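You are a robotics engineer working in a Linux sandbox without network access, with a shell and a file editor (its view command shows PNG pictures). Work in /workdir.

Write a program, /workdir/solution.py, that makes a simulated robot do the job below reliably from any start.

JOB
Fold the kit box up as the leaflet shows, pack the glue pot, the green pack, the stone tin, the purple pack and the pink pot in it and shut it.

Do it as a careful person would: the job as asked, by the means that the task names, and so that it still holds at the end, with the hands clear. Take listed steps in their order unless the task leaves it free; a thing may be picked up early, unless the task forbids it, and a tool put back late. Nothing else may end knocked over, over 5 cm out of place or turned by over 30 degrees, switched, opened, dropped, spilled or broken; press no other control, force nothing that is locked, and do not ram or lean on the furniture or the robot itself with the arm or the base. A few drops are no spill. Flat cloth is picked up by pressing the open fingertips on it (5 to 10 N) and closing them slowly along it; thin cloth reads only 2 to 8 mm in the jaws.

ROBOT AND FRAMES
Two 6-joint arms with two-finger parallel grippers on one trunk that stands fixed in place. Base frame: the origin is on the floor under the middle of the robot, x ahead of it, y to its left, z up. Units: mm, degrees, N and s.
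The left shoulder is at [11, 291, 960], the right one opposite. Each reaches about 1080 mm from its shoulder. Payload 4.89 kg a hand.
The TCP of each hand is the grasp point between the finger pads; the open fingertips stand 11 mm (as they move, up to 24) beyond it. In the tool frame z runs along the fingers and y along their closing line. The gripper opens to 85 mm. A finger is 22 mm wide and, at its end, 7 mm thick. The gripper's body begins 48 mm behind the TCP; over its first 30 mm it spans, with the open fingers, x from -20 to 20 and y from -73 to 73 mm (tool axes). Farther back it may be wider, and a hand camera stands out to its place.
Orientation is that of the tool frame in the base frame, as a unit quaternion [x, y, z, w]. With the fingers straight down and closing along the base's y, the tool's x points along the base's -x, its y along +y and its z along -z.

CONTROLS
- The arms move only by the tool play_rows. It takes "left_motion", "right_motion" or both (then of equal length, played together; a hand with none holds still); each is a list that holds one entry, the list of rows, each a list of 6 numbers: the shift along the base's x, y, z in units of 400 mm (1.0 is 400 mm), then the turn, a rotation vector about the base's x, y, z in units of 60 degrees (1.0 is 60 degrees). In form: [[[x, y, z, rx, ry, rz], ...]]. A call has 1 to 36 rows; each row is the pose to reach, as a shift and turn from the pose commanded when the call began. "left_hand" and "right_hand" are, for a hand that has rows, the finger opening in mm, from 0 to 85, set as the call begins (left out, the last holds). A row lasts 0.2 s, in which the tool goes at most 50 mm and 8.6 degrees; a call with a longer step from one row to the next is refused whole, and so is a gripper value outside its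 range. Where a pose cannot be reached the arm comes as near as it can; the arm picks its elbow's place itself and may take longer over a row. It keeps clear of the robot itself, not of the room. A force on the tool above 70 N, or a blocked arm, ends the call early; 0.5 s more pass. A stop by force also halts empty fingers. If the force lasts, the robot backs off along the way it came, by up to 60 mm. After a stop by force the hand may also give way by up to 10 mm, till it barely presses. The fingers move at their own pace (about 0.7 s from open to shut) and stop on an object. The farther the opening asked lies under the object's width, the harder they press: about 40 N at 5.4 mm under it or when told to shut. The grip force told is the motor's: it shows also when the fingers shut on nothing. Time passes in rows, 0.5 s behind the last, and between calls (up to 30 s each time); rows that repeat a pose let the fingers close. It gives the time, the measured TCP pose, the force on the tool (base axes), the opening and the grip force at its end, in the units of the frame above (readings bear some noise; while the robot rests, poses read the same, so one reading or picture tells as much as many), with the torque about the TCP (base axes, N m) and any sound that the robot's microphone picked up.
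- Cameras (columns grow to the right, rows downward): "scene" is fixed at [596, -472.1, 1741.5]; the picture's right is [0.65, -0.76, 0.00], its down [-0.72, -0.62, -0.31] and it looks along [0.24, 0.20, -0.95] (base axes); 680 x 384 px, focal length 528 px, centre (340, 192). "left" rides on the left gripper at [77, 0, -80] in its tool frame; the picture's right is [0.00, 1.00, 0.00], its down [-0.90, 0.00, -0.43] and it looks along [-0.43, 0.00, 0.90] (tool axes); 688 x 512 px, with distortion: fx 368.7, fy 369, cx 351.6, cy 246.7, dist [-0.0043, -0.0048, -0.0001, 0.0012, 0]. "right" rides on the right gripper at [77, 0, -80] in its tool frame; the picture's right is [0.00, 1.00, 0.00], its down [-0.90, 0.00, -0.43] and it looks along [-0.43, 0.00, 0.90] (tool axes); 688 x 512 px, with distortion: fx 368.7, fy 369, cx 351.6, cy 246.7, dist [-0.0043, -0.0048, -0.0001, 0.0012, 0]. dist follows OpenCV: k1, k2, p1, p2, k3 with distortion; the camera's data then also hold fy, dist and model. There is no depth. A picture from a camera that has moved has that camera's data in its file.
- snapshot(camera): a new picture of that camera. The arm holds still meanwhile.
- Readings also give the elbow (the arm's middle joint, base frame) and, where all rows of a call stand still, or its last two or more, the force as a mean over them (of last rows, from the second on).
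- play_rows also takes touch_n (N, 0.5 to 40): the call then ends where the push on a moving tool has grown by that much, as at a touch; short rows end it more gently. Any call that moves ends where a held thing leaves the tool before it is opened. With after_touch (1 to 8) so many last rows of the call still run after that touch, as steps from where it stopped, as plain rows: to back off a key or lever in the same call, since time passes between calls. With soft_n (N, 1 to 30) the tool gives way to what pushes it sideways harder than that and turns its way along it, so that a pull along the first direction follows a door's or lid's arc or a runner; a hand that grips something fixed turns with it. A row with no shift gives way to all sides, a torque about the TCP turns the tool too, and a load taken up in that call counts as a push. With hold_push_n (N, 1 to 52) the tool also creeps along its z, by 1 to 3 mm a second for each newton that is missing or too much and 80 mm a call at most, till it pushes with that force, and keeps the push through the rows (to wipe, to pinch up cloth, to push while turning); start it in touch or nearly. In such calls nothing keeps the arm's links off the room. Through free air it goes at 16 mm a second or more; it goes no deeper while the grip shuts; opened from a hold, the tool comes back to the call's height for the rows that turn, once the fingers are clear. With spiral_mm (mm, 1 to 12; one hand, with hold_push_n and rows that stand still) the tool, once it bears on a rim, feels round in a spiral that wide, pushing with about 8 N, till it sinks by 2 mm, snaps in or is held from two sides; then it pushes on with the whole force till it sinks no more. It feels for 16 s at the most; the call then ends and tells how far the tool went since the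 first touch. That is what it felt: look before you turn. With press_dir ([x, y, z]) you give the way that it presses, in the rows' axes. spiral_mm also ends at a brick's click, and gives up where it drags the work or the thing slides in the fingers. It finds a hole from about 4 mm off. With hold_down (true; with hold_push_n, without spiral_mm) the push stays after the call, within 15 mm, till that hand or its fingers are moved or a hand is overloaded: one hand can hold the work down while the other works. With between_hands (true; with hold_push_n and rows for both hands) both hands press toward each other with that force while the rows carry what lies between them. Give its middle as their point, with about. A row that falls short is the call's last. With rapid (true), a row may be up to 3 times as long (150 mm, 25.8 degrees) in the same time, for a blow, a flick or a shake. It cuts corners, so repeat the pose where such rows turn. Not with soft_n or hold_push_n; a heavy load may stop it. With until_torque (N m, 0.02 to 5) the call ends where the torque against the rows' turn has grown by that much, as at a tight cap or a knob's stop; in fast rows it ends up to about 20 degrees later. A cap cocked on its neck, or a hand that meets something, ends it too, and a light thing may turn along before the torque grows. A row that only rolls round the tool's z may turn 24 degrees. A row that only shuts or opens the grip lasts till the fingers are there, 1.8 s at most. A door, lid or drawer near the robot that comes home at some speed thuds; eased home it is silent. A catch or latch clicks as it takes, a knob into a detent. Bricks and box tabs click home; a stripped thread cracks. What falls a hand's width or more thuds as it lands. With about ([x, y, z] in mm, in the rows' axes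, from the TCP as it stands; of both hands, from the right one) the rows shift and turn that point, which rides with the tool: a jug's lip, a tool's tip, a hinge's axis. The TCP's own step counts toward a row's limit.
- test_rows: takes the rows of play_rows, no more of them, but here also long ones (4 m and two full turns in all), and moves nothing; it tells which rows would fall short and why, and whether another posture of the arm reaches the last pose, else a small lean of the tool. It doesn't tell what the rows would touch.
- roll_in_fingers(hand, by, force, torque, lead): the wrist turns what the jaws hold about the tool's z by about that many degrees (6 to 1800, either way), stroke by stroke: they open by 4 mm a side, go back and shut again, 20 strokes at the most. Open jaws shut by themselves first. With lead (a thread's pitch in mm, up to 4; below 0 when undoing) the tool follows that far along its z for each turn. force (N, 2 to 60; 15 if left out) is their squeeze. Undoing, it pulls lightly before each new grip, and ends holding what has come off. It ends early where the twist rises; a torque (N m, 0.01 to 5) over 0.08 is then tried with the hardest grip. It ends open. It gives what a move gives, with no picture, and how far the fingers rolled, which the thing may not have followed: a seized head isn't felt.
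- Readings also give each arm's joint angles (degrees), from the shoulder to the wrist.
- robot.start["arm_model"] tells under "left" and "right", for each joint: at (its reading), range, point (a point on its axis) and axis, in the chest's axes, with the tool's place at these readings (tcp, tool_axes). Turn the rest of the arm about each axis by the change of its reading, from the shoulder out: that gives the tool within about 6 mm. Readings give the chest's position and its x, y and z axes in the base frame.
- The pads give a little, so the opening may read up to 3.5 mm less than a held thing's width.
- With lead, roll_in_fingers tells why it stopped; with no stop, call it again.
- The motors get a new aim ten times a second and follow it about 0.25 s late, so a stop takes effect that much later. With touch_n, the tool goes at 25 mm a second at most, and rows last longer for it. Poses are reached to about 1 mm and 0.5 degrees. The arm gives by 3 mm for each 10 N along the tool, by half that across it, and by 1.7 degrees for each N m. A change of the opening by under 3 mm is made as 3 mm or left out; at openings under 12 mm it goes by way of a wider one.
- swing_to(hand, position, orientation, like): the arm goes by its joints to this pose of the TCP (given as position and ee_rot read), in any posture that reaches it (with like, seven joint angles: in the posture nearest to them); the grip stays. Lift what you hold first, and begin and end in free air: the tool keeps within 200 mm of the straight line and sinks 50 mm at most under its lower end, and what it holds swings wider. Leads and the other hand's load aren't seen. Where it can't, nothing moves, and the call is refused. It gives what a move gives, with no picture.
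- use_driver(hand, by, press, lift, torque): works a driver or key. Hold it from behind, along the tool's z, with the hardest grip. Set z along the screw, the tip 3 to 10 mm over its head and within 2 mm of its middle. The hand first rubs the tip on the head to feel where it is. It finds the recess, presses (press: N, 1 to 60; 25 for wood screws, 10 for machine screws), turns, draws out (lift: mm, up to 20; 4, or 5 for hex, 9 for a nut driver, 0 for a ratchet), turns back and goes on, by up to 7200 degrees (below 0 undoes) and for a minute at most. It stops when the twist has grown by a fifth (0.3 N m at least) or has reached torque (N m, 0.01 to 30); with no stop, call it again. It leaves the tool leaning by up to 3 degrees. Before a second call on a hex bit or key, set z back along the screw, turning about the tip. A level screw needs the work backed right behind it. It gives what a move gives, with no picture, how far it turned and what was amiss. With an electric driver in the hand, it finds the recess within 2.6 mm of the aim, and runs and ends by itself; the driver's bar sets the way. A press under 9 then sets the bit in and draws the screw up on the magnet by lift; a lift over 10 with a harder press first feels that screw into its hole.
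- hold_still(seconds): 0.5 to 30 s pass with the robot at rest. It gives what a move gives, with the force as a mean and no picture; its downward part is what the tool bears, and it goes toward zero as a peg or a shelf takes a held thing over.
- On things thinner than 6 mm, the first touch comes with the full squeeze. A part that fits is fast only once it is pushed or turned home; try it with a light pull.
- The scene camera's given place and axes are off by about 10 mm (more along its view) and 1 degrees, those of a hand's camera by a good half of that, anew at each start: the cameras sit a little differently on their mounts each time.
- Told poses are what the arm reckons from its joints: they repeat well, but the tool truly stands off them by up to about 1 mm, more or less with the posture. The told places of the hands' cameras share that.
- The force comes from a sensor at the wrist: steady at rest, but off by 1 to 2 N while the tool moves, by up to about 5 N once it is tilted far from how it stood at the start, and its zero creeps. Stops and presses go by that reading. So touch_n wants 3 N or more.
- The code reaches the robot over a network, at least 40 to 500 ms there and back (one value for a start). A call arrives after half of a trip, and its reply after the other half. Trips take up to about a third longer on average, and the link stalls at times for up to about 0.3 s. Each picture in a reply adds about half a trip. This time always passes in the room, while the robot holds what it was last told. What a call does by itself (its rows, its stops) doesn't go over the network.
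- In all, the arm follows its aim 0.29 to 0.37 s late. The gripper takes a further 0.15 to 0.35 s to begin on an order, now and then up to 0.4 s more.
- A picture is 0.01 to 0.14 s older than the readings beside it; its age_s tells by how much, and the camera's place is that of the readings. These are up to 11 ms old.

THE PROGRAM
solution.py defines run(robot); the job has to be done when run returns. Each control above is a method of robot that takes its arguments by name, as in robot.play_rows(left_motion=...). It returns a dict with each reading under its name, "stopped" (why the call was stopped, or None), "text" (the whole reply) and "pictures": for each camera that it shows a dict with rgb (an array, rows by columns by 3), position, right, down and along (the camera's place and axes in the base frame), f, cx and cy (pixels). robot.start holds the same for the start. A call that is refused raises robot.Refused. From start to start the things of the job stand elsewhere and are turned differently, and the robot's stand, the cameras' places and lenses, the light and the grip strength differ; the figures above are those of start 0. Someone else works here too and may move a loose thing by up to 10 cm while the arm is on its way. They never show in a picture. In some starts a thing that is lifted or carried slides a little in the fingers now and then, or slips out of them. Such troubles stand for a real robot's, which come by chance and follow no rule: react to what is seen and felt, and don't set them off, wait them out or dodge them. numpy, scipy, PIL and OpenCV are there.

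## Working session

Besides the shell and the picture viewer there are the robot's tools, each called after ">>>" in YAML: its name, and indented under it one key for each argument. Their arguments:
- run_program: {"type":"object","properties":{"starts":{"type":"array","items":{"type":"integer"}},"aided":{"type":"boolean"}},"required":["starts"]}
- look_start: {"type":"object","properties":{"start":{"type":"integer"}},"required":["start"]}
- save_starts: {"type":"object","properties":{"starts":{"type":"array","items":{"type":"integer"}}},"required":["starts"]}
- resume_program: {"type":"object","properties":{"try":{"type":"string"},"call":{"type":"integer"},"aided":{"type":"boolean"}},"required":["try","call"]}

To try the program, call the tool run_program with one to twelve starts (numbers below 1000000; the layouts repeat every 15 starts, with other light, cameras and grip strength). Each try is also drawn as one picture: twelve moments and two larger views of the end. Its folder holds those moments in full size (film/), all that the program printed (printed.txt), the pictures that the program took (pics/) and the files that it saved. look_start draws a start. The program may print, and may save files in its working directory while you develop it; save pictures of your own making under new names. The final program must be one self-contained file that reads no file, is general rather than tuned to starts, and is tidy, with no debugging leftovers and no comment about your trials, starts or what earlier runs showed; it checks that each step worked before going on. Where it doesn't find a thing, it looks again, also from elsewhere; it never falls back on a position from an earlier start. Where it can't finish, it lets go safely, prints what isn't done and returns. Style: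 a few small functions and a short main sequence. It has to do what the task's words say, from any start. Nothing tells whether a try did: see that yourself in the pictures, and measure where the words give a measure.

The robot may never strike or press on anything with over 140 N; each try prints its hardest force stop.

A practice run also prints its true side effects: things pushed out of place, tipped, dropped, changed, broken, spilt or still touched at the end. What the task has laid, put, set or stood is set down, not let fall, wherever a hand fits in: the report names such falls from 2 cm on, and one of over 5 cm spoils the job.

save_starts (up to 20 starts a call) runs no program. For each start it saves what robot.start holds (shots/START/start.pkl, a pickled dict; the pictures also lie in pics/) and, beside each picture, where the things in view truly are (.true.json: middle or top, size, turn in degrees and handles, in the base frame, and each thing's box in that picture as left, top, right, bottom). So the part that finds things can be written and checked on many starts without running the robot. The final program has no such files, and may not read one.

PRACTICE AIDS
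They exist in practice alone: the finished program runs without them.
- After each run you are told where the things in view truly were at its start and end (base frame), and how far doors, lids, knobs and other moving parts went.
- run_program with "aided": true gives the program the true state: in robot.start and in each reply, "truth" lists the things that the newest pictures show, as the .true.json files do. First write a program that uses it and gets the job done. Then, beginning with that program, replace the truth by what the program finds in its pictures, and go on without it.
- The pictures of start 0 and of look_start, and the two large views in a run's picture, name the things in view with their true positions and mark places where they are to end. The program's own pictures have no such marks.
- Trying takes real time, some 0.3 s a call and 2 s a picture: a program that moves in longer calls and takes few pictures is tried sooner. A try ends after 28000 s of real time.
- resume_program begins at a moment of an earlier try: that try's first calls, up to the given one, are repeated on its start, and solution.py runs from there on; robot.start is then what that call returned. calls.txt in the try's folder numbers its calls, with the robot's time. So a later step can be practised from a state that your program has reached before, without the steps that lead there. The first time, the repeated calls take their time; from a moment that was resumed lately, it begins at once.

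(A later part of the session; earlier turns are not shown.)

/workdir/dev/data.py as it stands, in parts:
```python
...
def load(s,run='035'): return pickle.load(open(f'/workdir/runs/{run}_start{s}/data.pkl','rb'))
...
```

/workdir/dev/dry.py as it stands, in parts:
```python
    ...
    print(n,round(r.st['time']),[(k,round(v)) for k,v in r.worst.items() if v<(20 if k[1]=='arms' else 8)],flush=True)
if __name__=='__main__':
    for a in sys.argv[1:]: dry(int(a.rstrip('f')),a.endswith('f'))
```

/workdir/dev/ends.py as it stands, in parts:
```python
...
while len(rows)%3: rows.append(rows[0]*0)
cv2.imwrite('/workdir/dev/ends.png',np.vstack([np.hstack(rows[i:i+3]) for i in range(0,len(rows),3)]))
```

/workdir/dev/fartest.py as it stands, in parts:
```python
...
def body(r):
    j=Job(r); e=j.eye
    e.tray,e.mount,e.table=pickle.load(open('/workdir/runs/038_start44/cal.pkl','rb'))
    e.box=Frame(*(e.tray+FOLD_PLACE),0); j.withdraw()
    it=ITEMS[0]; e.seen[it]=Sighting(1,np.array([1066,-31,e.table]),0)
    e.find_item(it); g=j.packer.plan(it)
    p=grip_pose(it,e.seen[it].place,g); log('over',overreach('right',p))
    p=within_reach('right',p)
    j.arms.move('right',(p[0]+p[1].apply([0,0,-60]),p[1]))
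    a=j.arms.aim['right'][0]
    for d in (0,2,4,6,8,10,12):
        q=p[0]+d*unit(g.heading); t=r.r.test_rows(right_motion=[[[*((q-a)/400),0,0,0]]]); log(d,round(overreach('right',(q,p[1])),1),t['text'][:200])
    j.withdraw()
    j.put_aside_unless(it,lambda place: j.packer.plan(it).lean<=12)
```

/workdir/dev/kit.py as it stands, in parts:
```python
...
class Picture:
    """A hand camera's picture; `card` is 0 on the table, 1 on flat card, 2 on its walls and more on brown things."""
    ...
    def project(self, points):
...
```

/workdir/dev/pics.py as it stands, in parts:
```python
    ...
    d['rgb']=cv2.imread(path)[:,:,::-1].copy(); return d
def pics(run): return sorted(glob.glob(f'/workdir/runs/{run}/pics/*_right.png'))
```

```bash
cd /workdir; for s in 60 61 62 63 64 65 66 67 68 69; do echo "=== $s"; sed -n '/CASE/,$p' runs/042_start$s/log.txt | grep -E "CASE|RESULT|DROP|Trouble|ITEM|PLAN|FINAL" | grep -v "shut the lid" | sed -e "s/## Trouble in the step 'pack the [a-z ]*'://" -e 's/Grip(heading=//; s/lean=//; s/width=//; s/askew=//; s/ 74[01]\.[0-9]\]/]/' -e 's/ITEM [a-z]* [a-z]*/I/; s/PLAN [a-z]* [a-z]*/P/' | cut -c1-110 | uniq | awk '/^CASE/{printf "\n"} {printf "%s | ", $0}' | cut -c1-620; echo; done | tail -62
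```

```text
CASE glue pot 94 | I 0.95 [923.3 -304.1] 0 err ('[0.3 -1.1]', -5.0, 756.0, 0) | P 0, 0, 34, 0) [] | DROP now |  it is not in the fingers | RESULT FAIL glue pot 94 the glue pot is not to be seen | 
CASE green pack 55 | I 0.94 [911.8 -133.3] -86 err ('[0.8 -0.3]', 0.0, 750.0, 0) | P 4, 0, 48, 0) [] | DROP now |  it is not in the fingers | I 0.96 [756.8 -97.9] -88 err ('[1.8 0.1]', 2.0, 752.0, 0) | P 2, 0, 48, 0) [] | I 0.99 [695.5 -98.4] -90 err ('[0.5 -0.4]', 0.0, 752.0, 0) | RESULT ok green pack 55 | 
CASE stone tin 86 | I 0.91 [928.1 -233.0] 0 err ('[0.1 -1.0]', 26.0, 750.0, 0) | P 0, 0, 42, 0) [] | DROP now |  it is not in the fingers | RESULT FAIL stone tin 86 the stone tin is not to be seen | 
CASE purple pack 102 | I 0.92 [977.2 -355.7] 46 err ('[0.2 -0.7]', -1.0, 751.0, 0) | P -44, 3, 44, 0) [] | DROP now |  it is not in the fingers | I 0.93 [879.6 -107.7] -82 err ('[1.6 -0.7]', -3.0, 751.0, 180) | P 8, 0, 44, 0) [] | I 0.93 [748.3 -97.3] -88 err ('[1.3 -0.3]', 0.0, 753.0, 180) | RESULT ok purple pack 102 | 
CASE pink pot 70 | I 0.91 [965.9 -437.9] 0 err ('[0.9 -0.9]', -87.0, 753.0, 0) | P 0, 0, 34, 0) [] | DROP now |  it is not in the fingers | I 0.73 [769.7 -45.7] 0 err ('[0.7 5.3]', 29.0, 756.0, 0) | P -80, 0, 34, 0) [] | I 0.72 [769.6 -45.8] 0 err ('[1.6 5.2]', 25.0, 756.0, 0) | P -70, 0, 34, 0) [] | RESULT FAIL pink pot 70 the box is not to be seen | FINAL [('glue pot', [829.0, -85.0, 756.0], 88), ('green pack', [766.0, 13.0, 774.0], 0), ('stone tin', [678.0, | 

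=== 63

CASE glue pot 118 | I 0.94 [904.6 -137.3] 0 err ('[0.6 -0.3]', -45.0, 756.0, 0) | P 0, 0, 34, 0) [] | DROP now |  it is not in the fingers | I 0.91 [818.5 -54.5] 0 err ('[1.5 -0.5]', -45.0, 756.0, 0) | P 0, 0, 34, 0) [] | I 0.91 [649.0 -51.0] 0 err ('[0.0 -1.0]', -46.0, 759.0, 0) | RESULT ok glue pot 118 | 
CASE green pack 94 | I 0.93 [923.9 -211.8] 52 err ('[0.9 -0.8]', 0.0, 750.0, 0) | P -38, 0, 48, 0) [] | DROP now |  it is not in the fingers | I 0.70 [823.8 -68.0] -74 err ('[5.8 -3.0]', 27.0, 757.0, 90) | P 16, 0, 48, 0) [] | I 0.64 [694.8 -50.9] 82 err ('[0.8 -0.9]', 19.0, 759.0, 90) | RESULT ok green pack 94 | 
CASE stone tin 118 | I 0.92 [906.5 -283.1] 0 err ('[0.5 -1.1]', 88.0, 750.0, 0) | P 0, 0, 42, 0) [] | DROP now |  it is not in the fingers | I 0.91 [814.1 -109.9] 0 err ('[1.1 -1.9]', -41.0, 750.0, 0) | P 10, 0, 42, 0) [] | I 0.93 [698.7 -102.9] 0 err ('[0.7 -0.9]', 58.0, 752.0, 0) | RESULT ok stone tin 118 | 
CASE purple pack 78 | I 0.94 [970.9 -288.4] -26 err ('[0.9 -0.4]', 4.0, 751.0, 0) | P -26, 3, 32, 0) [] |  it is not in the fingers | I 0.94 [950.0 -243.7] -26 err ('[1.0 -0.7]', 0.0, 751.0, 0) | P -26, 0, 32, 0) [] | I 0.94 [750.5 -49.9] 0 err ('[1.5 -0.9]', 0.0, 753.0, 0) | RESULT ok purple pack 78 | 
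CASE pink pot 70 | I 0.91 [945.9 -360.8] 0 err ('[1.9 -0.8]', 62.0, 753.0, 0) | P 0, 0, 34, 0) [] | DROP now |  it is not in the fingers | I 0.73 [769.9 -0.6] 0 err ('[-0.1 5.4]', -13.0, 756.0, 0) | P -80, 0, 34, 0) [] | I 0.72 [770.3 -0.1] 0 err ('[1.3 5.9]', -12.0, 756.0, 0) | P -80, 0, 34, 0) [] | I 0.73 [769.8 -0.4] 0 err ('[0.8 5.6]', -12.0, 756.0, 0) | P -70, 0, 34, 0) [] | I 0.71 [771.2 -1.2] 0 err ('[0.2 4.8]', -9.0, 756.0, 0) | P -70, 0, 34, 0) [] | RESULT FAIL pink pot 70 the box is not to be seen | FINAL [('glue pot', [817.0, 48.0, 779.0], 10), ('green pack', [770.0, 37.0, 778.0], 89), ('stone tin', [7

=== 64

CASE glue pot 86 | I 0.93 [909.0 -151.6] 0 err ('[0.0 -1.6]', 7.0, 756.0, 0) | P 0, 0, 34, 0) [] | DROP now |  it is not in the fingers | RESULT FAIL glue pot 86 the glue pot is not to be seen | 
CASE green pack 55 | I 0.94 [928.3 -226.7] -26 err ('[1.3 -1.7]', 2.0, 750.0, 0) | P -26, 0, 34, 0) [] | DROP now |  it is not in the fingers | I 0.91 [741.5 -49.2] 0 err ('[4.5 -1.2]', 1.0, 768.0, 56) | P 0, 0, 34, 0) [] | I 0.97 [715.3 -49.5] 0 err ('[1.3 -1.5]', 0.0, 752.0, 0) | P 0, 0, 34, 0) [] | I 0.95 [698.1 -50.1] 0 err ('[1.1 -1.1]', -1.0, 752.0, 0) | RESULT ok green pack 55 | 
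CASE stone tin 102 | I 0.93 [995.7 -260.5] 0 err ('[-0.3 -1.5]', 61.0, 750.0, 0) | P 0, 9, 42, 0) [] |  it is not in the fingers | I 0.87 [944.8 -180.5] 0 err ('[-0.2 -2.5]', 54.0, 750.0, 0) | P 0, 3, 42, 0) [] | I 0.90 [698.9 -101.0] 0 err ('[-0.1 -2.0]', -35.0, 752.0, 0) | RESULT ok stone tin 102 | 
CASE purple pack 55 | I 0.93 [934.2 -301.6] -60 err ('[0.2 -1.6]', 0.0, 751.0, 0) | P 30, 0, 44, 0) [] | DROP now |  it is not in the fingers | I 0.69 [733.8 -58.0] -74 err ('[2.8 -4.0]', 13.0, 758.0, 90) | P 16, 0, 44, 0) [] | I 0.73 [736.5 -59.7] -90 err ('[2.5 -1.7]', -5.0, 758.0, 90) | P 0, 0, 44, 0) [] | I 0.75 [736.6 -60.8] -90 err ('[2.6 -1.8]', -2.0, 758.0, 90) | P 0, 0, 44, 0) [] | I 0.75 [735.7 -62.0] 88 err ('[1.7 -2.0]', -3.0, 758.0, 90) | P -2, 0, 44, 0) [] | I 0.73 [735.1 -62.7] -88 err ('[1.1 -0.7]', 3.0, 758.0, 90) | P 2, 0, 44, 0) [] | I 0.74 [736.6 -63.2] -86 err ('[1.6 -1.2]', 3.0, 758.0, 90) |
CASE pink pot 70 | I 0.91 [949.0 -386.4] 0 err ('[1.0 -1.4]', 77.0, 753.0, 0) | P 0, 0, 34, 0) [] |  it is not in the fingers | I 0.80 [938.9 -429.1] 0 err ('[-0.1 -3.1]', 18.0, 757.0, 87) | P -50, 9, 34, 0) [] | DROP now |  it is not in the fingers | I 0.80 [759.6 -1.3] 0 err ('[3.6 -1.3]', -74.0, 759.0, 87) | P -90, 0, 34, 0) [] |  something is in the fingers' way | I 0.82 [762.5 -1.8] 0 err ('[3.5 -1.8]', -73.0, 759.0, 87) | P -90, 0, 34, 0) [] |  something is in the fingers' way | I 0.82 [762.8 -1.9] 0 err ('[3.8 -1.9]', -73.0, 759.0, 87) | P -90, 0, 34, 0) [] |  something is in the fingers' way | I 0.82 [762

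=== 65

CASE glue pot 0 | I 0.93 [980.8 -157.9] 0 err ('[0.8 1.1]', -75.0, 756.0, 0) | P 0, 12, 34, 0) [] | I 0.91 [647.8 -46.6] 0 err ('[-0.2 0.4]', -79.0, 759.0, 0) | RESULT ok glue pot 0 | 
CASE green pack 55 | I 0.94 [975.4 -264.4] -84 err ('[1.4 0.6]', 0.0, 750.0, 0) | P 6, 6, 48, 0) [] |  it is not in the fingers | I 0.94 [892.3 -111.9] -86 err ('[2.3 1.1]', -1.0, 750.0, 0) | P 4, 0, 48, 0) [] | I 0.96 [696.0 -47.1] -90 err ('[1.0 0.9]', 0.0, 752.0, 0) | RESULT ok green pack 55 | 
CASE stone tin 102 | I 0.96 [1004.2 -398.0] 0 err ('[0.2 1.0]', -74.0, 750.0, 0) | P 0, 9, 42, 0) [] | DROP now |  it is not in the fingers | RESULT FAIL stone tin 102 the stone tin is not to be seen | 
CASE purple pack 78 | I 0.94 [952.7 -334.5] -62 err ('[0.7 0.5]', 0.0, 751.0, 0) | P 28, 0, 44, 0) [] | DROP now |  it is not in the fingers | I 0.70 [762.0 -52.4] -68 err ('[-190.0 282.6]', -6.0, 751.0, 0) | P 12, 0, 44, -10) [] | I 0.74 [748.3 -47.9] -86 err ('[-203.7 287.1]', -24.0, 751.0, 0) | RESULT ok purple pack 78 | 
CASE pink pot 55 | I 0.92 [905.0 -278.3] 0 err ('[2.0 0.7]', -86.0, 753.0, 0) | P 0, 0, 34, 0) [] | DROP now |  it is not in the fingers | I 0.75 [755.2 5.2] 0 err ('[-147.8 284.2]', -86.0, 753.0, 0) | P -90, 0, 34, 0) [] |  something is in the fingers' way | I 0.75 [763.9 5.4] 0 err ('[-139.1 284.4]', -86.0, 753.0, 0) | P -70, 0, 34, 0) [] |  something is in the fingers' way | I 0.75 [765.7 -3.3] 0 err ('[-137.3 275.7]', -86.0, 753.0, 0) | P 60, 0, 34, 0) [] |  something is in the fingers' way | I 0.76 [765.2 -3.3] 0 err ('[-137.8 275.7]', -86.0, 753.0, 0) | P 60, 0, 34, 0) [] |  something is in the fingers' way

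=== 66

CASE glue pot 102 | I 0.93 [951.7 -87.2] 0 err ('[0.7 -0.2]', -11.0, 756.0, 0) | P 0, 12, 34, 0) [] | DROP now |  it is not in the fingers | RESULT FAIL glue pot 102 the glue pot is not to be seen | 
CASE green pack 70 | I 0.94 [951.7 -222.3] -36 err ('[-0.3 0.7]', 0.0, 750.0, 0) | P -36, 3, 34, 0) [] | DROP now |  it is not in the fingers | I 0.71 [764.0 -0.7] 76 err ('[3.0 2.3]', -18.0, 759.0, 90) | P 76, 0, 34, 0) [] |  something is in the fingers' way | I 0.71 [765.1 -0.6] 74 err ('[3.1 2.4]', -20.0, 759.0, 90) | P 74, 0, 34, 0) [] |  something is in the fingers' way | I 0.71 [765.2 -0.8] 76 err ('[3.2 2.2]', -18.0, 759.0, 90) | P 76, 0, 34, 0) [] |  something is in the fingers' way | I 0.71 [765.6 -0.3] 74 err ('[3.6 2.7]', -20.0, 759.0, 90) | P 74, 0, 34, 0) [] |  something is in the fingers' way | I 0.
CASE stone tin 94 | I 0.93 [916.6 -325.4] 0 err ('[-0.4 0.6]', -79.0, 750.0, 0) | P 0, 0, 42, 0) [] | DROP now |  it is not in the fingers | RESULT FAIL stone tin 94 the stone tin is not to be seen | 
CASE purple pack 70 | I 0.94 [1004.0 -361.1] 66 err ('[-0.0 0.9]', 0.0, 751.0, 0) | P -24, 9, 44, 0) [] |  it is not in the fingers | I 0.93 [979.4 -296.2] 66 err ('[0.4 0.8]', 0.0, 751.0, 0) | P -24, 6, 44, 0) [] | I 0.94 [979.3 -295.0] 66 err ('[0.3 1.0]', 0.0, 751.0, 0) | P -24, 6, 44, 0) [] | I 0.94 [979.2 -293.7] 66 err ('[0.2 1.3]', 0.0, 751.0, 0) | P -24, 6, 44, 0) [] | I 0.93 [980.3 -293.0] 66 err ('[0.3 1.0]', 0.0, 751.0, 0) | P -24, 6, 44, 0) [] | I 0.94 [979.7 -291.9] 66 err ('[-0.3 1.1]', 0.0, 751.0, 0) | P -24, 6, 44, 0) [] |  it is not in the fingers | I 0.92 [915.7 -150.5] 66 err ('[0.7 -0.5]', 0.0
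CASE pink pot 55 | I 0.90 [967.8 -441.3] 0 err ('[0.8 0.7]', 0.0, 753.0, 0) | P -60, 12, 34, 0) [] | DROP now |  it is not in the fingers | I 0.78 [701.1 0.9] 0 err ('[2.1 1.9]', 85.0, 759.0, 87) | RESULT ok pink pot 55 | FINAL [('glue pot', [822.0, -40.0, 757.0], 88), ('green pack', [763.0, 1.0, 759.0], 90), ('stone tin', [810.0, | 

=== 67

CASE glue pot 94 | I 0.95 [956.0 -93.4] 0 err ('[-1.0 0.6]', -19.0, 756.0, 0) | P 0, 12, 34, 0) [] | DROP now |  it is not in the fingers | RESULT FAIL glue pot 94 the glue pot is not to be seen | 
CASE green pack 55 | I 0.94 [985.9 -199.4] 68 err ('[-0.1 1.6]', 1.0, 750.0, 0) | P -22, 12, 48, 0) [] | DROP now |  it is not in the fingers | I 0.96 [756.3 -46.5] 88 err ('[0.3 1.5]', 0.0, 752.0, 0) | P -2, 0, 48, 0) [] | I 0.96 [696.5 -47.1] -90 err ('[-0.5 0.9]', -1.0, 752.0, 0) | RESULT ok green pack 55 | 
CASE stone tin 70 | I 0.95 [950.5 -312.9] 0 err ('[-0.5 1.1]', -17.0, 750.0, 0) | P 0, 0, 42, 0) [] |  it is not in the fingers | I 0.93 [910.2 -279.0] 0 err ('[-0.8 1.0]', -16.0, 750.0, 0) | P 0, 0, 42, 0) [] | DROP now |  it is not in the fingers | RESULT FAIL stone tin 70 the stone tin is not to be seen | 
CASE purple pack 55 | I 0.94 [934.4 -425.3] -90 err ('[0.4 0.7]', -1.0, 751.0, 0) | P -90, 6, 32, 0) [] | DROP now |  it is not in the fingers | I 0.95 [756.3 -45.7] 2 err ('[1.3 0.3]', -1.0, 753.0, 0) | RESULT ok purple pack 55 | 
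CASE pink pot 0 | I 0.91 [997.3 -400.0] 0 err ('[-0.7 1.0]', 7.0, 753.0, 0) | P -10, 6, 34, 0) [] |  it is not in the fingers | I 0.92 [1024.2 -412.1] 0 err ('[0.2 0.9]', 7.0, 753.0, 0) | P -20, 15, 34, 0) [] | I 0.94 [697.4 0.4] 0 err ('[0.4 1.4]', 77.0, 756.0, 0) | RESULT ok pink pot 0 | FINAL [('glue pot', [814.0, 3.0, 757.0], 88), ('green pack', [698.0, -43.0, 752.0], 0), ('stone tin', [739.0,  | 

=== 68

CASE glue pot 86 | I 0.94 [998.4 -250.9] 0 err ('[0.4 1.1]', 6.0, 756.0, 0) | P 0, 12, 34, 0) [] | DROP now |  it is not in the fingers | RESULT FAIL glue pot 86 the glue pot is not to be seen | 
CASE green pack 86 | I 0.94 [903.8 -133.9] -24 err ('[0.8 0.1]', 1.0, 750.0, 0) | P -24, 0, 34, 0) [] | DROP now |  it is not in the fingers | I 0.82 [786.0 -27.7] 4 err ('[7.0 17.3]', 4.0, 800.0, 45) | P 4, 0, 34, 0) [] |  something is in the fingers' way | I 0.85 [755.3 2.7] 4 err ('[1.3 6.7]', 1.0, 759.0, 90) | P 4, 0, 34, 0) [] |  something is in the fingers' way | I 0.85 [755.4 1.5] 2 err ('[0.4 6.5]', -1.0, 759.0, 90) | P 2, 0, 34, 0) [] |  something is in the fingers' way | I 0.85 [755.8 0.7] 2 err ('[0.8 6.7]', -1.0, 759.0, 90) | P 2, 0, 34, 0) [] |  something is in the fingers' way | I 0.85 [756.3 0.2] 2
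CASE stone tin 118 | I 0.93 [971.7 -165.0] 0 err ('[-0.3 1.0]', -90.0, 750.0, 0) | P 0, 9, 42, 0) [] | DROP now |  it is not in the fingers | I 0.94 [820.5 -111.9] 0 err ('[1.5 -0.9]', -32.0, 750.0, 0) | P 10, 0, 42, 0) [] | I 0.91 [704.2 -107.0] 0 err ('[0.2 1.0]', 65.0, 752.0, 0) | RESULT ok stone tin 118 | 
CASE purple pack 102 | I 0.94 [948.8 -384.5] -64 err ('[0.8 0.5]', 0.0, 751.0, 0) | P 26, 0, 44, 0) [] | DROP now |  it is not in the fingers | I 0.94 [851.4 -38.7] -74 err ('[1.4 1.3]', -2.0, 751.0, 180) | P 16, 0, 44, 0) [] | I 0.92 [851.2 -38.5] -74 err ('[1.2 0.5]', 0.0, 751.0, 180) | P 16, 0, 44, 0) [] | I 0.93 [851.0 -39.0] -72 err ('[1.0 -0.0]', 2.0, 752.0, 179) | P 18, 0, 44, 0) [] | I 0.93 [851.1 -39.6] -72 err ('[1.1 0.4]', 0.0, 751.0, 180) | P 18, 0, 44, 0) [] | I 0.94 [851.6 -39.7] -72 err ('[0.6 0.3]', 0.0, 751.0, 180) | P 18, 0, 44, 0) [] | I 0.93 [852.4 -40.3] -72 err ('[1.4 -0.3]', 0.0, 751.0, 180
CASE pink pot 86 | I 0.91 [909.4 -324.5] 0 err ('[1.4 0.5]', 49.0, 753.0, 0) | P -10, 0, 34, 0) [] | DROP now |  it is not in the fingers | I 0.86 [763.6 18.5] 0 err ('[0.6 28.5]', -89.0, 793.0, 87) | P 80, 0, 34, 0) [] |  something is in the fingers' way | I 0.86 [763.5 19.0] 0 err ('[0.5 29.0]', -89.0, 793.0, 87) | P 80, 0, 34, 0) [] |  something is in the fingers' way | I 0.85 [763.3 19.0] 0 err ('[1.3 29.0]', -89.0, 793.0, 87) | P 80, 0, 34, 0) [] |  something is in the fingers' way | I 0.85 [763.4 18.9] 0 err ('[1.4 28.9]', -89.0, 793.0, 87) | P 80, 0, 34, 0) [] |  something is in the fingers' way | I 0.85 [

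=== 69

CASE glue pot 102 | I 0.94 [952.6 -79.9 742.2] 0 err ('[-0.4 0.1]', 80.0, 756.0, 0) | P 0, 12, 34, 0) [] | DROP now |  it is not in the fingers | RESULT FAIL glue pot 102 the glue pot is not to be seen | 
CASE green pack 0 | I 0.94 [917.9 -183.9 742.2] 56 err ('[-0.1 0.1]', 0.0, 750.0, 0) | P -34, 0, 48, 0) [] |  it is not in the fingers | I 0.94 [919.1 -182.5 742.2] 56 err ('[0.1 0.5]', 0.0, 750.0, 0) | P -34, 0, 48, 0) [] | I 0.96 [696.6 -47.1 742.2] -88 err ('[0.6 0.9]', 1.0, 752.0, 0) | RESULT ok green pack 0 | 
CASE stone tin 102 | I 0.95 [987.2 -246.5 742.2] 0 err ('[-0.8 -0.5]', 73.0, 750.0, 0) | P -10, 9, 42, 0) [] | DROP now |  it is not in the fingers | RESULT FAIL stone tin 102 the stone tin is not to be seen | 
CASE purple pack 70 | I 0.94 [976.8 -320.6 742.2] -80 err ('[-0.2 -0.6]', 2.0, 751.0, 0) | P 10, 3, 44, 0) [] | DROP now |  it is not in the fingers | I 0.68 [764.1 -57.6 742.2] -78 err ('[-212.9 262.4]', 4.0, 751.0, 0) | P 12, 0, 44, 0) [] | I 0.69 [747.4 -49.4 742.2] -86 err ('[-229.6 270.6]', -4.0, 751.0, 0) | RESULT ok purple pack 70 | 
CASE pink pot 118 | I 0.92 [979.8 -441.3 742.2] 0 err ('[-0.2 0.7]', 84.0, 753.0, 0) | P -60, 12, 34, 0) [] | DROP now |  it is not in the fingers | I 0.82 [808.1 43.9 742.2] 0 err ('[-171.9 485.9]', 84.0, 753.0, 0) | P 0, 0, 34, 0) [] |  something is in the fingers' way | I 0.80 [808.5 44.3 742.2] 0 err ('[-171.5 486.3]', 84.0, 753.0, 0) | P 0, 0, 34, 0) [] |  something is in the fingers' way | I 0.82 [808.2 44.2 742.2] 0 err ('[-171.8 486.2]', 84.0, 753.0, 0) | P 0, 0, 34, 0) [] |  something is in the fingers' way | I 0.79 [808.5 44.5 742.2] 0 err ('[-171.5 486.5]', 84.0, 753.0, 0) | P 0, 0, 34, 0) [] |  someth
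```

```bash
cd /workdir; diff dev/kit_v3.py dev/kit.py
```

```text
26c26,27
< LOW, HIGH = 42 * UP, 66 * UP      # how high things are carried over each other and over the box's walls
---
> SAG = 19.0          # how far a thing can slide down in the fingers and still be held
> LOW, HIGH = (33 + SAG) * UP, (59 + SAG) * UP      # how high things are carried over each other and over the walls
28c29,30
< # paint: the share of its width that is coloured, and from which height; hue: its range in degrees
---
> # paint: the share of its width that is coloured, and from which height; hue: its range in degrees;
> # spot, heading: its place in the box, which it reaches without passing over another, and the hand's heading there
30,34c32,36
< ITEMS = (Item("glue pot", 34, 34, 33, True, (0.9, 22), (96, 140), 0.16, (0, 0, 2), 0),
<          Item("green pack", 48, 34, 20, False, (1, 1), (194, 238), 0.2, (47, 0, 2), 0),
<          Item("stone tin", 42, 42, 20, True, (0.86, 20), (-14, 8), 0.26, (0, -44, 2), -90),
<          Item("purple pack", 44, 32, 22, False, (0.97, 2), (26, 58), 0.12, (-47, 0, 2), 0),
<          Item("pink pot", 34, 34, 26, True, (0.94, 4), (10, 30), 0.28, (0, 42, 2), 90))
---
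> ITEMS = (Item("glue pot", 34, 34, 33, True, (0.9, 22), (96, 140), 0.16, (-53, 0, 2), 0),
>          Item("green pack", 48, 34, 20, False, (1, 1), (194, 238), 0.2, (-4, -1, 2), 0),
>          Item("stone tin", 42, 42, 20, True, (0.86, 20), (-14, 8), 0.26, (-4, -51, 2), -90),
>          Item("purple pack", 44, 32, 22, False, (0.97, 2), (26, 58), 0.12, (48, 0, 2), 0),
>          Item("pink pot", 34, 34, 26, True, (0.94, 4), (10, 30), 0.28, (-4, 46, 2), 90))
782c784
<         """Take an item whose middle is out of reach by its near side, and draw it over the table."""
---
>         """Draw a far item over the table; if its middle is out of reach, by its near side."""
786a789,794
>     def lower(self, by):
>         """Go down till the thing in the fingers stands; tells whether that was as low as it should be."""
>         floor = self.arms.aim["right"][0][2] - by
>         self.arms.shift("right", -(by + 3) * UP, step=5, touch=6)
>         return self.arms.pose("right")[0][2] < floor + SAG + 2
> 
788c796
<         """Take the item by the route's places and headings, and set it down under the last."""
---
>         """Take the item by the route's places and headings and set it down; bring it back if that place is taken."""
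791,793c799,802
<         self.arms.move("right", (place + 22 * UP, rot), (place + 22 * UP + rot.apply([0, 0, -22]), rot), step=10)
<         self.arms.move("right", *[grip_pose(item, place, grip._replace(heading=heading)) for place, heading in route],
<                        step=25)
---
>         lift = [(place + 30 * UP, rot), (place + 30 * UP + rot.apply([0, 0, -22]), rot)]
>         way = [grip_pose(item, at, grip._replace(heading=heading)) for at, heading in route]
>         self.arms.move("right", *lift, step=10)
>         self.arms.move("right", *way, step=25)
795,797c804,809
<         drop = UP * (route[-1][0][2] - self.eye.table)
<         self.eye.seen[item] = self.eye.seen[item]._replace(place=route[-1][0] - drop)
<         self.arms.shift("right", -drop - 3 * UP, step=5, touch=6)
---
>         end = route[-1][0]
>         if self.lower(end[2] - self.eye.table):
>             self.eye.seen[item] = self.eye.seen[item]._replace(place=np.array([*end[:2], self.eye.table]))
>         else:
>             self.arms.move("right", *reversed(lift + way), step=25)
>             self.lower(30)
808c820
<         """Take the item round the open lid to its place in the box; an awkward one is put aside instead."""
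---
>         """Take the item round the open lid to its place in the box; an awkward one is first moved or turned."""
811c823,825
<         if (grip.lean > 18 or grip.askew) and x > 86:
---
>         if grip.lean > 18 and x > 170:
>             return self.draw_nearer(item, grip)
>         if grip.askew and x > 86:
813c827
<         goal, heading, ways = box.point(item.spot), box.yaw + item.heading, []
---
>         goal, heading, ways = box.point(item.spot), box.yaw + item.heading + grip.askew, [place + HIGH]
816,818c830,831
<             place = box.point((clear, -95, 0))
<             ways = [box.point((clear, y, 0)) + LOW, place + LOW] if x < clear else [place + LOW]
<         ways.append(place + (goal - place) * 10 / max(span(goal - place), 10) + HIGH)
---
>             ways = [box.point((max(x, clear), y, 0)) + LOW, box.point((clear, -95, 0)) + LOW]
>         entry = box.point((135, item.spot[1], 0)) if x > 86 or y < -95 else (place + goal) / 2
820c833
<                    + [((place + goal) / 2 + HIGH, (grip.heading + heading) / 2), (goal + HIGH, heading)])
---
>                    + [(entry + HIGH, (grip.heading + heading) / 2), (goal + HIGH, heading)])
842c855
<             self.arms.shift("right", -UP * 80, step=5, touch=6)
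---
>             self.packer.lower(90)
```

```bash
cd /workdir; ls runs/042_start66 | head -20; ls runs/042_start66/pics | tail -8; ls runs/042_start66/pics | wc -l; for s in 60 61 62 63 64 65 66 67 68 69; do grep FINAL runs/042_start$s/log.txt | cut -c1-330; done; sed -n '/CASE pink pot/,/DROP/p' runs/042_start64/log.txt | cut -c1-150 | head -24
```

```text
cal.pkl
calls.txt
film
film.png
log.txt
pics
printed.txt
solution.py
763_right.json
763_right.png
765_right.json
765_right.png
767_right.json
767_right.png
791_right.json
791_right.png
276
FINAL [('glue pot', [810.0, -79.0, 756.0], 88), ('green pack', [621.0, -48.0, 752.0], 180), ('stone tin', [685.0, -104.0, 752.0], 0), ('purple pack', [673.0, -48.0, 753.0], 0), ('pink pot', [621.0, -3.0, 756.0], 0)]
FINAL [('glue pot', [643.0, -180.0, 759.0], 0), ('green pack', [655.0, -48.0, 766.0], 90), ('stone tin', [904.0, -136.0, 750.0], 0), ('purple pack', [921.0, -212.0, 751.0], 0), ('pink pot', [978.0, -286.0, 753.0], 0)]
FINAL [('glue pot', [829.0, -85.0, 756.0], 88), ('green pack', [766.0, 13.0, 774.0], 0), ('stone tin', [678.0, 26.0, 785.0], 86), ('purple pack', [718.0, -6.0, 775.0], 180), ('pink pot', [699.0, -59.0, 777.0], 0)]
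FINAL [('glue pot', [817.0, 48.0, 779.0], 10), ('green pack', [770.0, 37.0, 778.0], 89), ('stone tin', [752.0, 88.0, 780.0], 10), ('purple pack', [718.0, 19.0, 768.0], 10), ('pink pot', [705.0, -34.0, 761.0], 10)]
FINAL [('glue pot', [761.0, -25.0, 759.0], 88), ('green pack', [695.0, -46.0, 752.0], 0), ('stone tin', [701.0, -93.0, 752.0], 0), ('purple pack', [734.0, -58.0, 758.0], 90), ('pink pot', [761.0, 12.0, 759.0], 88)]
FINAL [('glue pot', [648.0, -47.0, 759.0], 0), ('green pack', [695.0, -48.0, 752.0], 0), ('stone tin', [803.0, -97.0, 827.0], 0), ('purple pack', [952.0, -335.0, 751.0], 0), ('pink pot', [903.0, -279.0, 753.0], 0)]
FINAL [('glue pot', [822.0, -40.0, 757.0], 88), ('green pack', [763.0, 1.0, 759.0], 90), ('stone tin', [810.0, -97.0, 761.0], 86), ('purple pack', [914.0, -150.0, 751.0], 0), ('pink pot', [699.0, 2.0, 759.0], 87)]
FINAL [('glue pot', [814.0, 3.0, 757.0], 88), ('green pack', [698.0, -43.0, 752.0], 0), ('stone tin', [739.0, -97.0, 752.0], 180), ('purple pack', [749.0, -40.0, 753.0], 0), ('pink pot', [698.0, 4.0, 756.0], 0)]
FINAL [('glue pot', [760.0, -69.0, 759.0], 88), ('green pack', [758.0, 0.0, 759.0], 90), ('stone tin', [705.0, -103.0, 752.0], 0), ('purple pack', [851.0, -40.0, 751.0], 180), ('pink pot', [763.0, -2.0, 793.0], 90)]
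FINAL [('glue pot', [806.0, -50.0, 757.0], 89), ('green pack', [696.0, -48.0, 752.0], 0), ('stone tin', [803.0, -99.0, 828.0], 0), ('purple pack', [977.0, -320.0, 751.0], 0), ('pink pot', [980.0, -442.0, 753.0], 0)]
CASE pink pot 70
697 1701s R[687.7 11.0 1024.5] F[-0.4 1.4 -0.3] g85/0   | RS=89 LS=89 RF=90 LF=90 RB=85 FW=90 WT=84 IW=95 @702,-47,741,1,t0
BOX 116 [702.5 -48.4 0.6] err [0.1 -1.3 0.0] share 1.00
699 1705s R[896.2 -361.3 1025.4] F[-1.3 1.9 0.8] g85/0   | RF=90 FW=90 WT=84 FL=62 LW=98 @702,-47,741,1,t0
ITEM pink pot 0.91 [949.0 -386.4 741.9] 0 err ('[1.0 -1.4]', 77.0, 753.0, 0)
PLAN pink pot Grip(heading=0, lean=0, width=34, askew=0) []
701 1709s R[949.1 -386.4 819.6] F[-0.9 1.4 0.8] g52/0  WALL21 | RF=90 LB=85 WT=84 FL=62 LW=98 @702,-47,741,1,t0
702 1712s R[949.1 -386.5 773.8] F[-1.3 1.9 0.7] g52/0  WALL21 | 
703 1719s R[949.1 -386.4 773.9] F[-1.3 1.9 0.5] g33/5  WALL21 | 
704 1722s R[948.6 -386.1 825.8] F[-1.4 1.8 -0.1] g30/0 stopped in row 7 (right hand): the held thing left the tool; WALL21 | 
705 1723s R[948.7 -386.1 825.8] F[-1.3 1.8 0.0] g30/0  WALL22 | 
706 1729s R[698.3 -2.4 852.6] F[-1.0 1.8 0.3] g30/0   | RS=89 LS=89 RF=90 LF=90 RB=85 LB=85 FW=90 WT=84 IW=95 @702,-47,741,1,t0
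## Trouble in the step 'pack the pink pot': it is not in the fingers
707 1731s R[698.6 -2.6 852.6] F[-1.0 1.7 0.5] g46/0   | 
708 1734s R[698.7 -2.7 922.6] F[-1.0 1.4 -0.2] g46/0   | 
709 1735s L[560.2 290.1 961.1] F[-0.2 0.2 0.6] g0/17   | 
710 1736s R[698.5 -2.7 940.6] F[-1.3 1.9 0.0] g46/0   | 
711 1740s R[688.3 10.7 1024.4] F[-0.5 1.5 0.0] g85/0   | RS=89 LS=89 RF=90 LF=90 RB=85 FW=90 WT=84 IW=95 @702,-47,741,1,t0
BOX 116 [702.6 -48.2 0.5] err [0.2 -1.1 -0.1] share 0.99
713 1744s R[896.7 -361.6 1024.9] F[-1.4 2.1 0.1] g85/0   | RF=90 FW=90 WT=84 FL=62 LW=98 @702,-47,741,1,t0
715 1748s R[863.5 -100.1 1017.1] F[-1.4 2.3 0.7] g85/0   | LS=89 LF=90 LB=85 WT=84 FL=62 LW=98 @702,-47,741,1,t0
717 1752s R[896.0 -350.4 1025.2] F[-1.6 2.1 0.1] g85/0   | RF=90 FW=90 WT=84 FL=62 LW=98 @702,-47,741,1,t0
719 1756s R[742.2 -50.4 1026.6] F[-0.3 1.3 -0.2] g85/0   | LS=89 LF=90 LB=85 FW=90 WT=84 IW=95 FL=62 LW=98 @702,-47,741,1,t0
721 1759s R[849.8 -230.7 1029.8] F[-1.0 1.8 0.1] g85/0   | LS=89 LB=85 BW=36 FL=62 RW=96 LW=98 @702,-47,741,1,t0
```

```bash
cd /workdir/dev; cat > tumb.py <<'EOF'
import sys, json, glob, pickle, numpy as np, cv2
sys.path.insert(0,'/workdir/dev')
from kit import *
from PIL import Image
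def loadpic(run,n):
    d=json.load(open(f'{run}/pics/{n:03d}_right.json')); d={k:(np.array(v) if isinstance(v,list) else v) for k,v in d.items()}
    d['rgb']=np.array(Image.open(f'{run}/pics/{n:03d}_right.png').convert('RGB')); return d
def pics(run): return sorted(int(p.split('/')[-1].split('_')[0]) for p in glob.glob(f'{run}/pics/*_right.png'))
if __name__=='__main__':
    cases=[(60,(810,-79)),(62,(829,-85)),(66,(822,-40)),(67,(814,3)),(69,(806,-50)),(64,(761,-25)),(68,(760,-69)),(66,(810,-97)),(67,(739,-97)),(65,(803,-97))]
    rows=[]
    for s,p in cases:
        run=f'/workdir/runs/042_start{s}'; tray,mount,table=pickle.load(open(run+'/cal.pkl','rb'))
        L=open(run+'/log.txt').read().split('\n')
        name='stone tin' if cases.index((s,p))>=7 else 'glue pot'
        i=next(k for k,l in enumerate(L) if l.startswith('RESULT FAIL '+name))
        ns=[int(l.split()[0])+1 for l in L[i-5:i] if l[:1].isdigit()]
        tiles=[]
        for n in ns:
            n=min(pics(run),key=lambda m:abs(m-n)); P=Picture(loadpic(run,n),mount); u,v=P.project(np.array([*p,756.]))
            if not(30<u<658 and 30<v<480): continue
            im=cv2.copyMakeBorder(P.data['rgb'],50,50,50,50,cv2.BORDER_CONSTANT); t=im[int(v):int(v)+100,int(u):int(u)+100]
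            tiles.append(cv2.resize(t,(160,160),interpolation=cv2.INTER_CUBIC))
        tiles=(tiles+[np.zeros((160,160,3),np.uint8)]*4)[:4]
        rows.append(np.vstack(tiles))
    Image.fromarray(np.hstack(rows)).save('tumb.png')
EOF
python3 tumb.py
```

```text
(no output)
```

View /workdir/dev/tumb.png

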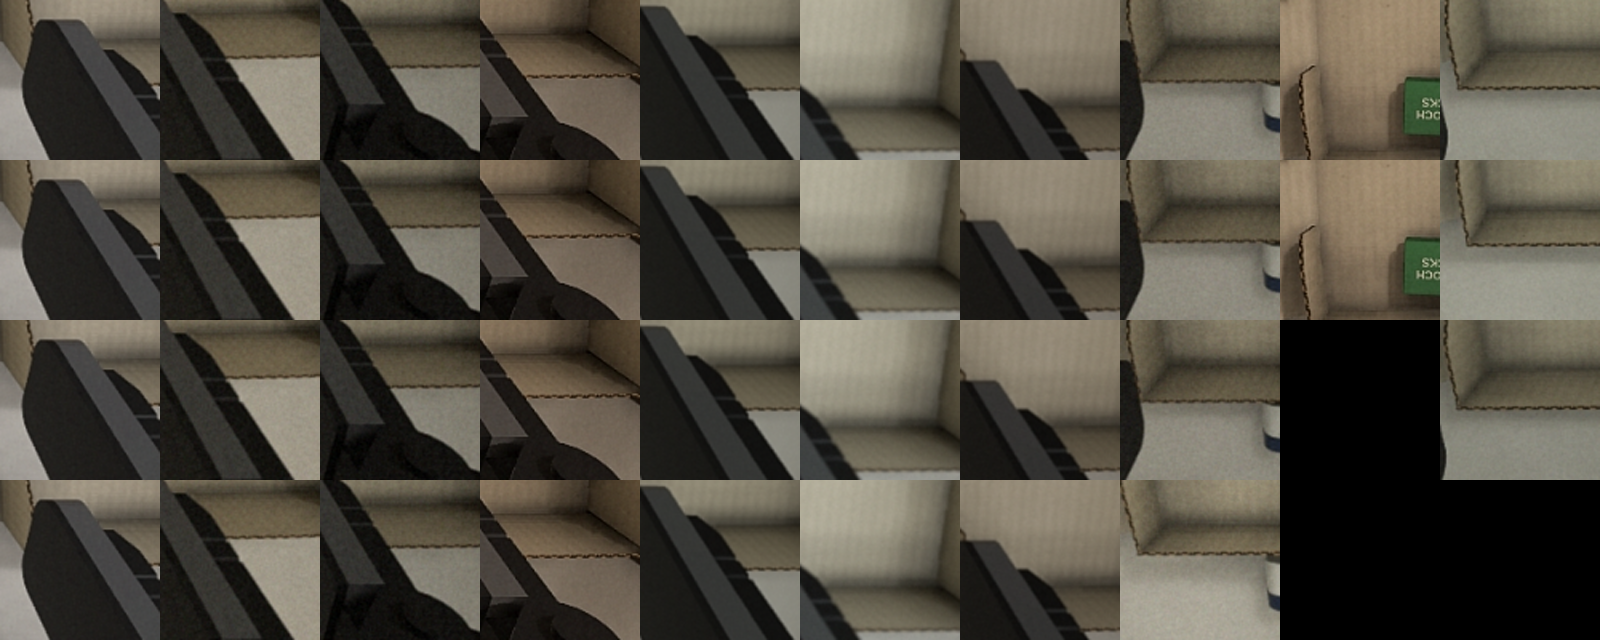

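```bash
cd /workdir; ls runs/042_start66/pics | grep png | tr '\n' ' ' | sed 's/_right.png//g'; echo; grep -n snapshot runs/042_start66/calls.txt | awk '{print $1}' | tr '\n' ' ' | cut -c1-900; echo; sed -n '/CASE glue/,/RESULT/p' runs/042_start66/log.txt | cut -c1-70 | tail -12; cat runs/042_start66/pics/763_right.json | head -c 600
```

```text
000_left.png 000 000_scene.png 005 007 010 012 015 030 044 058 062 064 066 069 071 086 089 114 116 140 142 170 172 200 202 226 228 251 253 280 283 293 304 307 329 331 352 355 376 378 402 404 406 419 421 423 425 427 429 431 436 438 450 452 454 456 458 460 462 471 473 475 477 479 481 483 491 493 495 497 500 502 504 512 514 516 518 520 522 524 533 535 537 539 541 543 545 553 555 557 559 561 563 565 574 576 578 580 582 584 586 590 592 605 607 609 611 613 615 617 621 623 635 637 652 654 668 670 685 687 701 704 716 718 732 734 738 740 753 755 757 759 761 763 765 767 791 
4:4 6:6 8:8 10:10 12:12 23:23 33:33 43:43 46:46 48:48 50:50 52:52 54:54 66:66 68:68 88:88 90:90 110:110 112:112 136:136 138:138 162:162 164:164 186:186 188:188 209:209 211:211 236:236 238:238 248:248 258:258 261:261 281:281 283:283 303:303 305:305 325:325 327:327 350:350 352:352 354:354 366:366 368:368 370:370 372:372 374:374 376:376 378:378 382:382 384:384 396:396 398:398 400:400 402:402 404:404 406:406 408:408 416:416 418:418 420:420 422:422 424:424 426:426 428:428 436:436 438:438 440:440 442:442 444:444 446:446 448:448 456:456 458:458 460:460 462:462 464:464 466:466 468:468 476:476 478:478 480:480 482:482 484:484 486:486 488:488 496:496 498:498 500:500 502:502 504:504 506:506 508:508 516:516 518:518 520:520 522:522 524:524 526:526 528:528 532:532 534:534 546:546 548:548 550:550 552:552 554:554 556:556 558:558 562:562 564:564 576:576 578:578 592:592 594:594 608:608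 610:610 624:624 626:

362 983s R[635.5 -47.1 929.6] F[0.3 0.5 1.7] g56/0   | RS=89 RF=90 LF=
363 984s L[560.5 290.2 960.0] F[-0.5 0.2 -0.1] g0/16   | 
364 986s R[635.6 -47.4 940.0] F[0.0 1.2 1.8] g56/0   | 
365 988s R[687.6 12.8 1023.7] F[0.9 0.0 0.3] g85/0   | RS=89 LS=89 RF=
BOX 116 [701.7 -47.1 0.6] err [-0.2 0.1 -0.1] share 0.91
367 990s R[861.9 -86.9 1015.1] F[-0.3 1.0 2.2] g85/0   | LS=89 LF=90 L
369 993s R[862.1 -98.5 1016.6] F[0.2 0.9 1.6] g85/0   | 
371 996s R[895.1 -348.2 1024.0] F[0.5 0.9 1.8] g85/0   | RF=90 FW=90 W
373 1000s R[740.9 -48.2 1025.8] F[0.7 -0.2 1.2] g85/0   | LS=89 LF=90 
375 1003s R[849.7 -227.9 1028.6] F[0.2 0.5 0.9] g85/0   | LS=89 LB=85 
377 1007s R[783.0 52.2 1018.9] F[0.4 0.4 1.4] g85/0   | LS=89 RF=90 LF
RESULT FAIL glue pot 102 the glue pot is not to be seen
{"position": [774.2, -228.0, 1111.5], "right": [0.0008, 1.0, -0.003], "down": [0.9122, 0.0005, 0.4099], "along": [0.4099, -0.0031, -0.9121], "f": 368.7, "cx": 351.6, "cy": 246.7, "fy": 369.0, "dist": [-0.0043, -0.0048, -0.0001, 0.0012, 0], "model": "radial", "age_s": 0.028}
```

```bash
cd /workdir/dev; cat > tumb.py <<'EOF'
import sys, json, glob, pickle, numpy as np, cv2
sys.path.insert(0,'/workdir/dev')
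from kit import *
from PIL import Image
def loadpic(run,n):
    d=json.load(open(f'{run}/pics/{n:03d}_right.json')); d={k:(np.array(v) if isinstance(v,list) else v) for k,v in d.items()}
    d['rgb']=np.array(Image.open(f'{run}/pics/{n:03d}_right.png').convert('RGB')); return d
def pics(run):
    P=sorted(int(p.split('/')[-1].split('_')[0]) for p in glob.glob(f'{run}/pics/*_right.png'))[1:]
    C=[int(l.split()[0].rstrip(':')) for l in open(run+'/calls.txt') if 'snapshot' in l]
    assert len(P)==len(C),(len(P),len(C)); return dict(zip(C,P))
def failpics(s,name):
    run=f'/workdir/runs/042_start{s}'; tray,mount,table=pickle.load(open(run+'/cal.pkl','rb')); M=pics(run)
    L=open(run+'/log.txt').read().split('\n')
    i=next(k for k,l in enumerate(L) if l.startswith('RESULT FAIL '+name))
    return [Picture(loadpic(run,M[int(l.split()[0])+1]),mount) for l in L[i-6:i] if l[:1].isdigit()],tray
CASES=[(60,(810,-79)),(62,(829,-85)),(66,(822,-40)),(67,(814,3)),(69,(806,-50)),(64,(761,-25)),(68,(760,-69)),(66,(810,-97)),(67,(739,-97)),(65,(803,-97))]
if __name__=='__main__':
    rows=[]
    for k,(s,p) in enumerate(CASES):
        tiles=[]
        for P in failpics(s,'stone tin' if k>=7 else 'glue pot')[0]:
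            u,v=P.project(np.array([*p,756.]))
            if not(30<u<658 and 30<v<480): continue
            im=cv2.copyMakeBorder(P.data['rgb'],50,50,50,50,cv2.BORDER_CONSTANT); t=im[int(v):int(v)+100,int(u):int(u)+100]
            tiles.append(cv2.resize(t,(160,160),interpolation=cv2.INTER_CUBIC))
        tiles=(tiles+[np.zeros((160,160,3),np.uint8)]*5)[:5]
        rows.append(np.vstack(tiles))
    Image.fromarray(np.hstack(rows)).save('tumb.png')
EOF
python3 tumb.py
```

```text
(no output)
```

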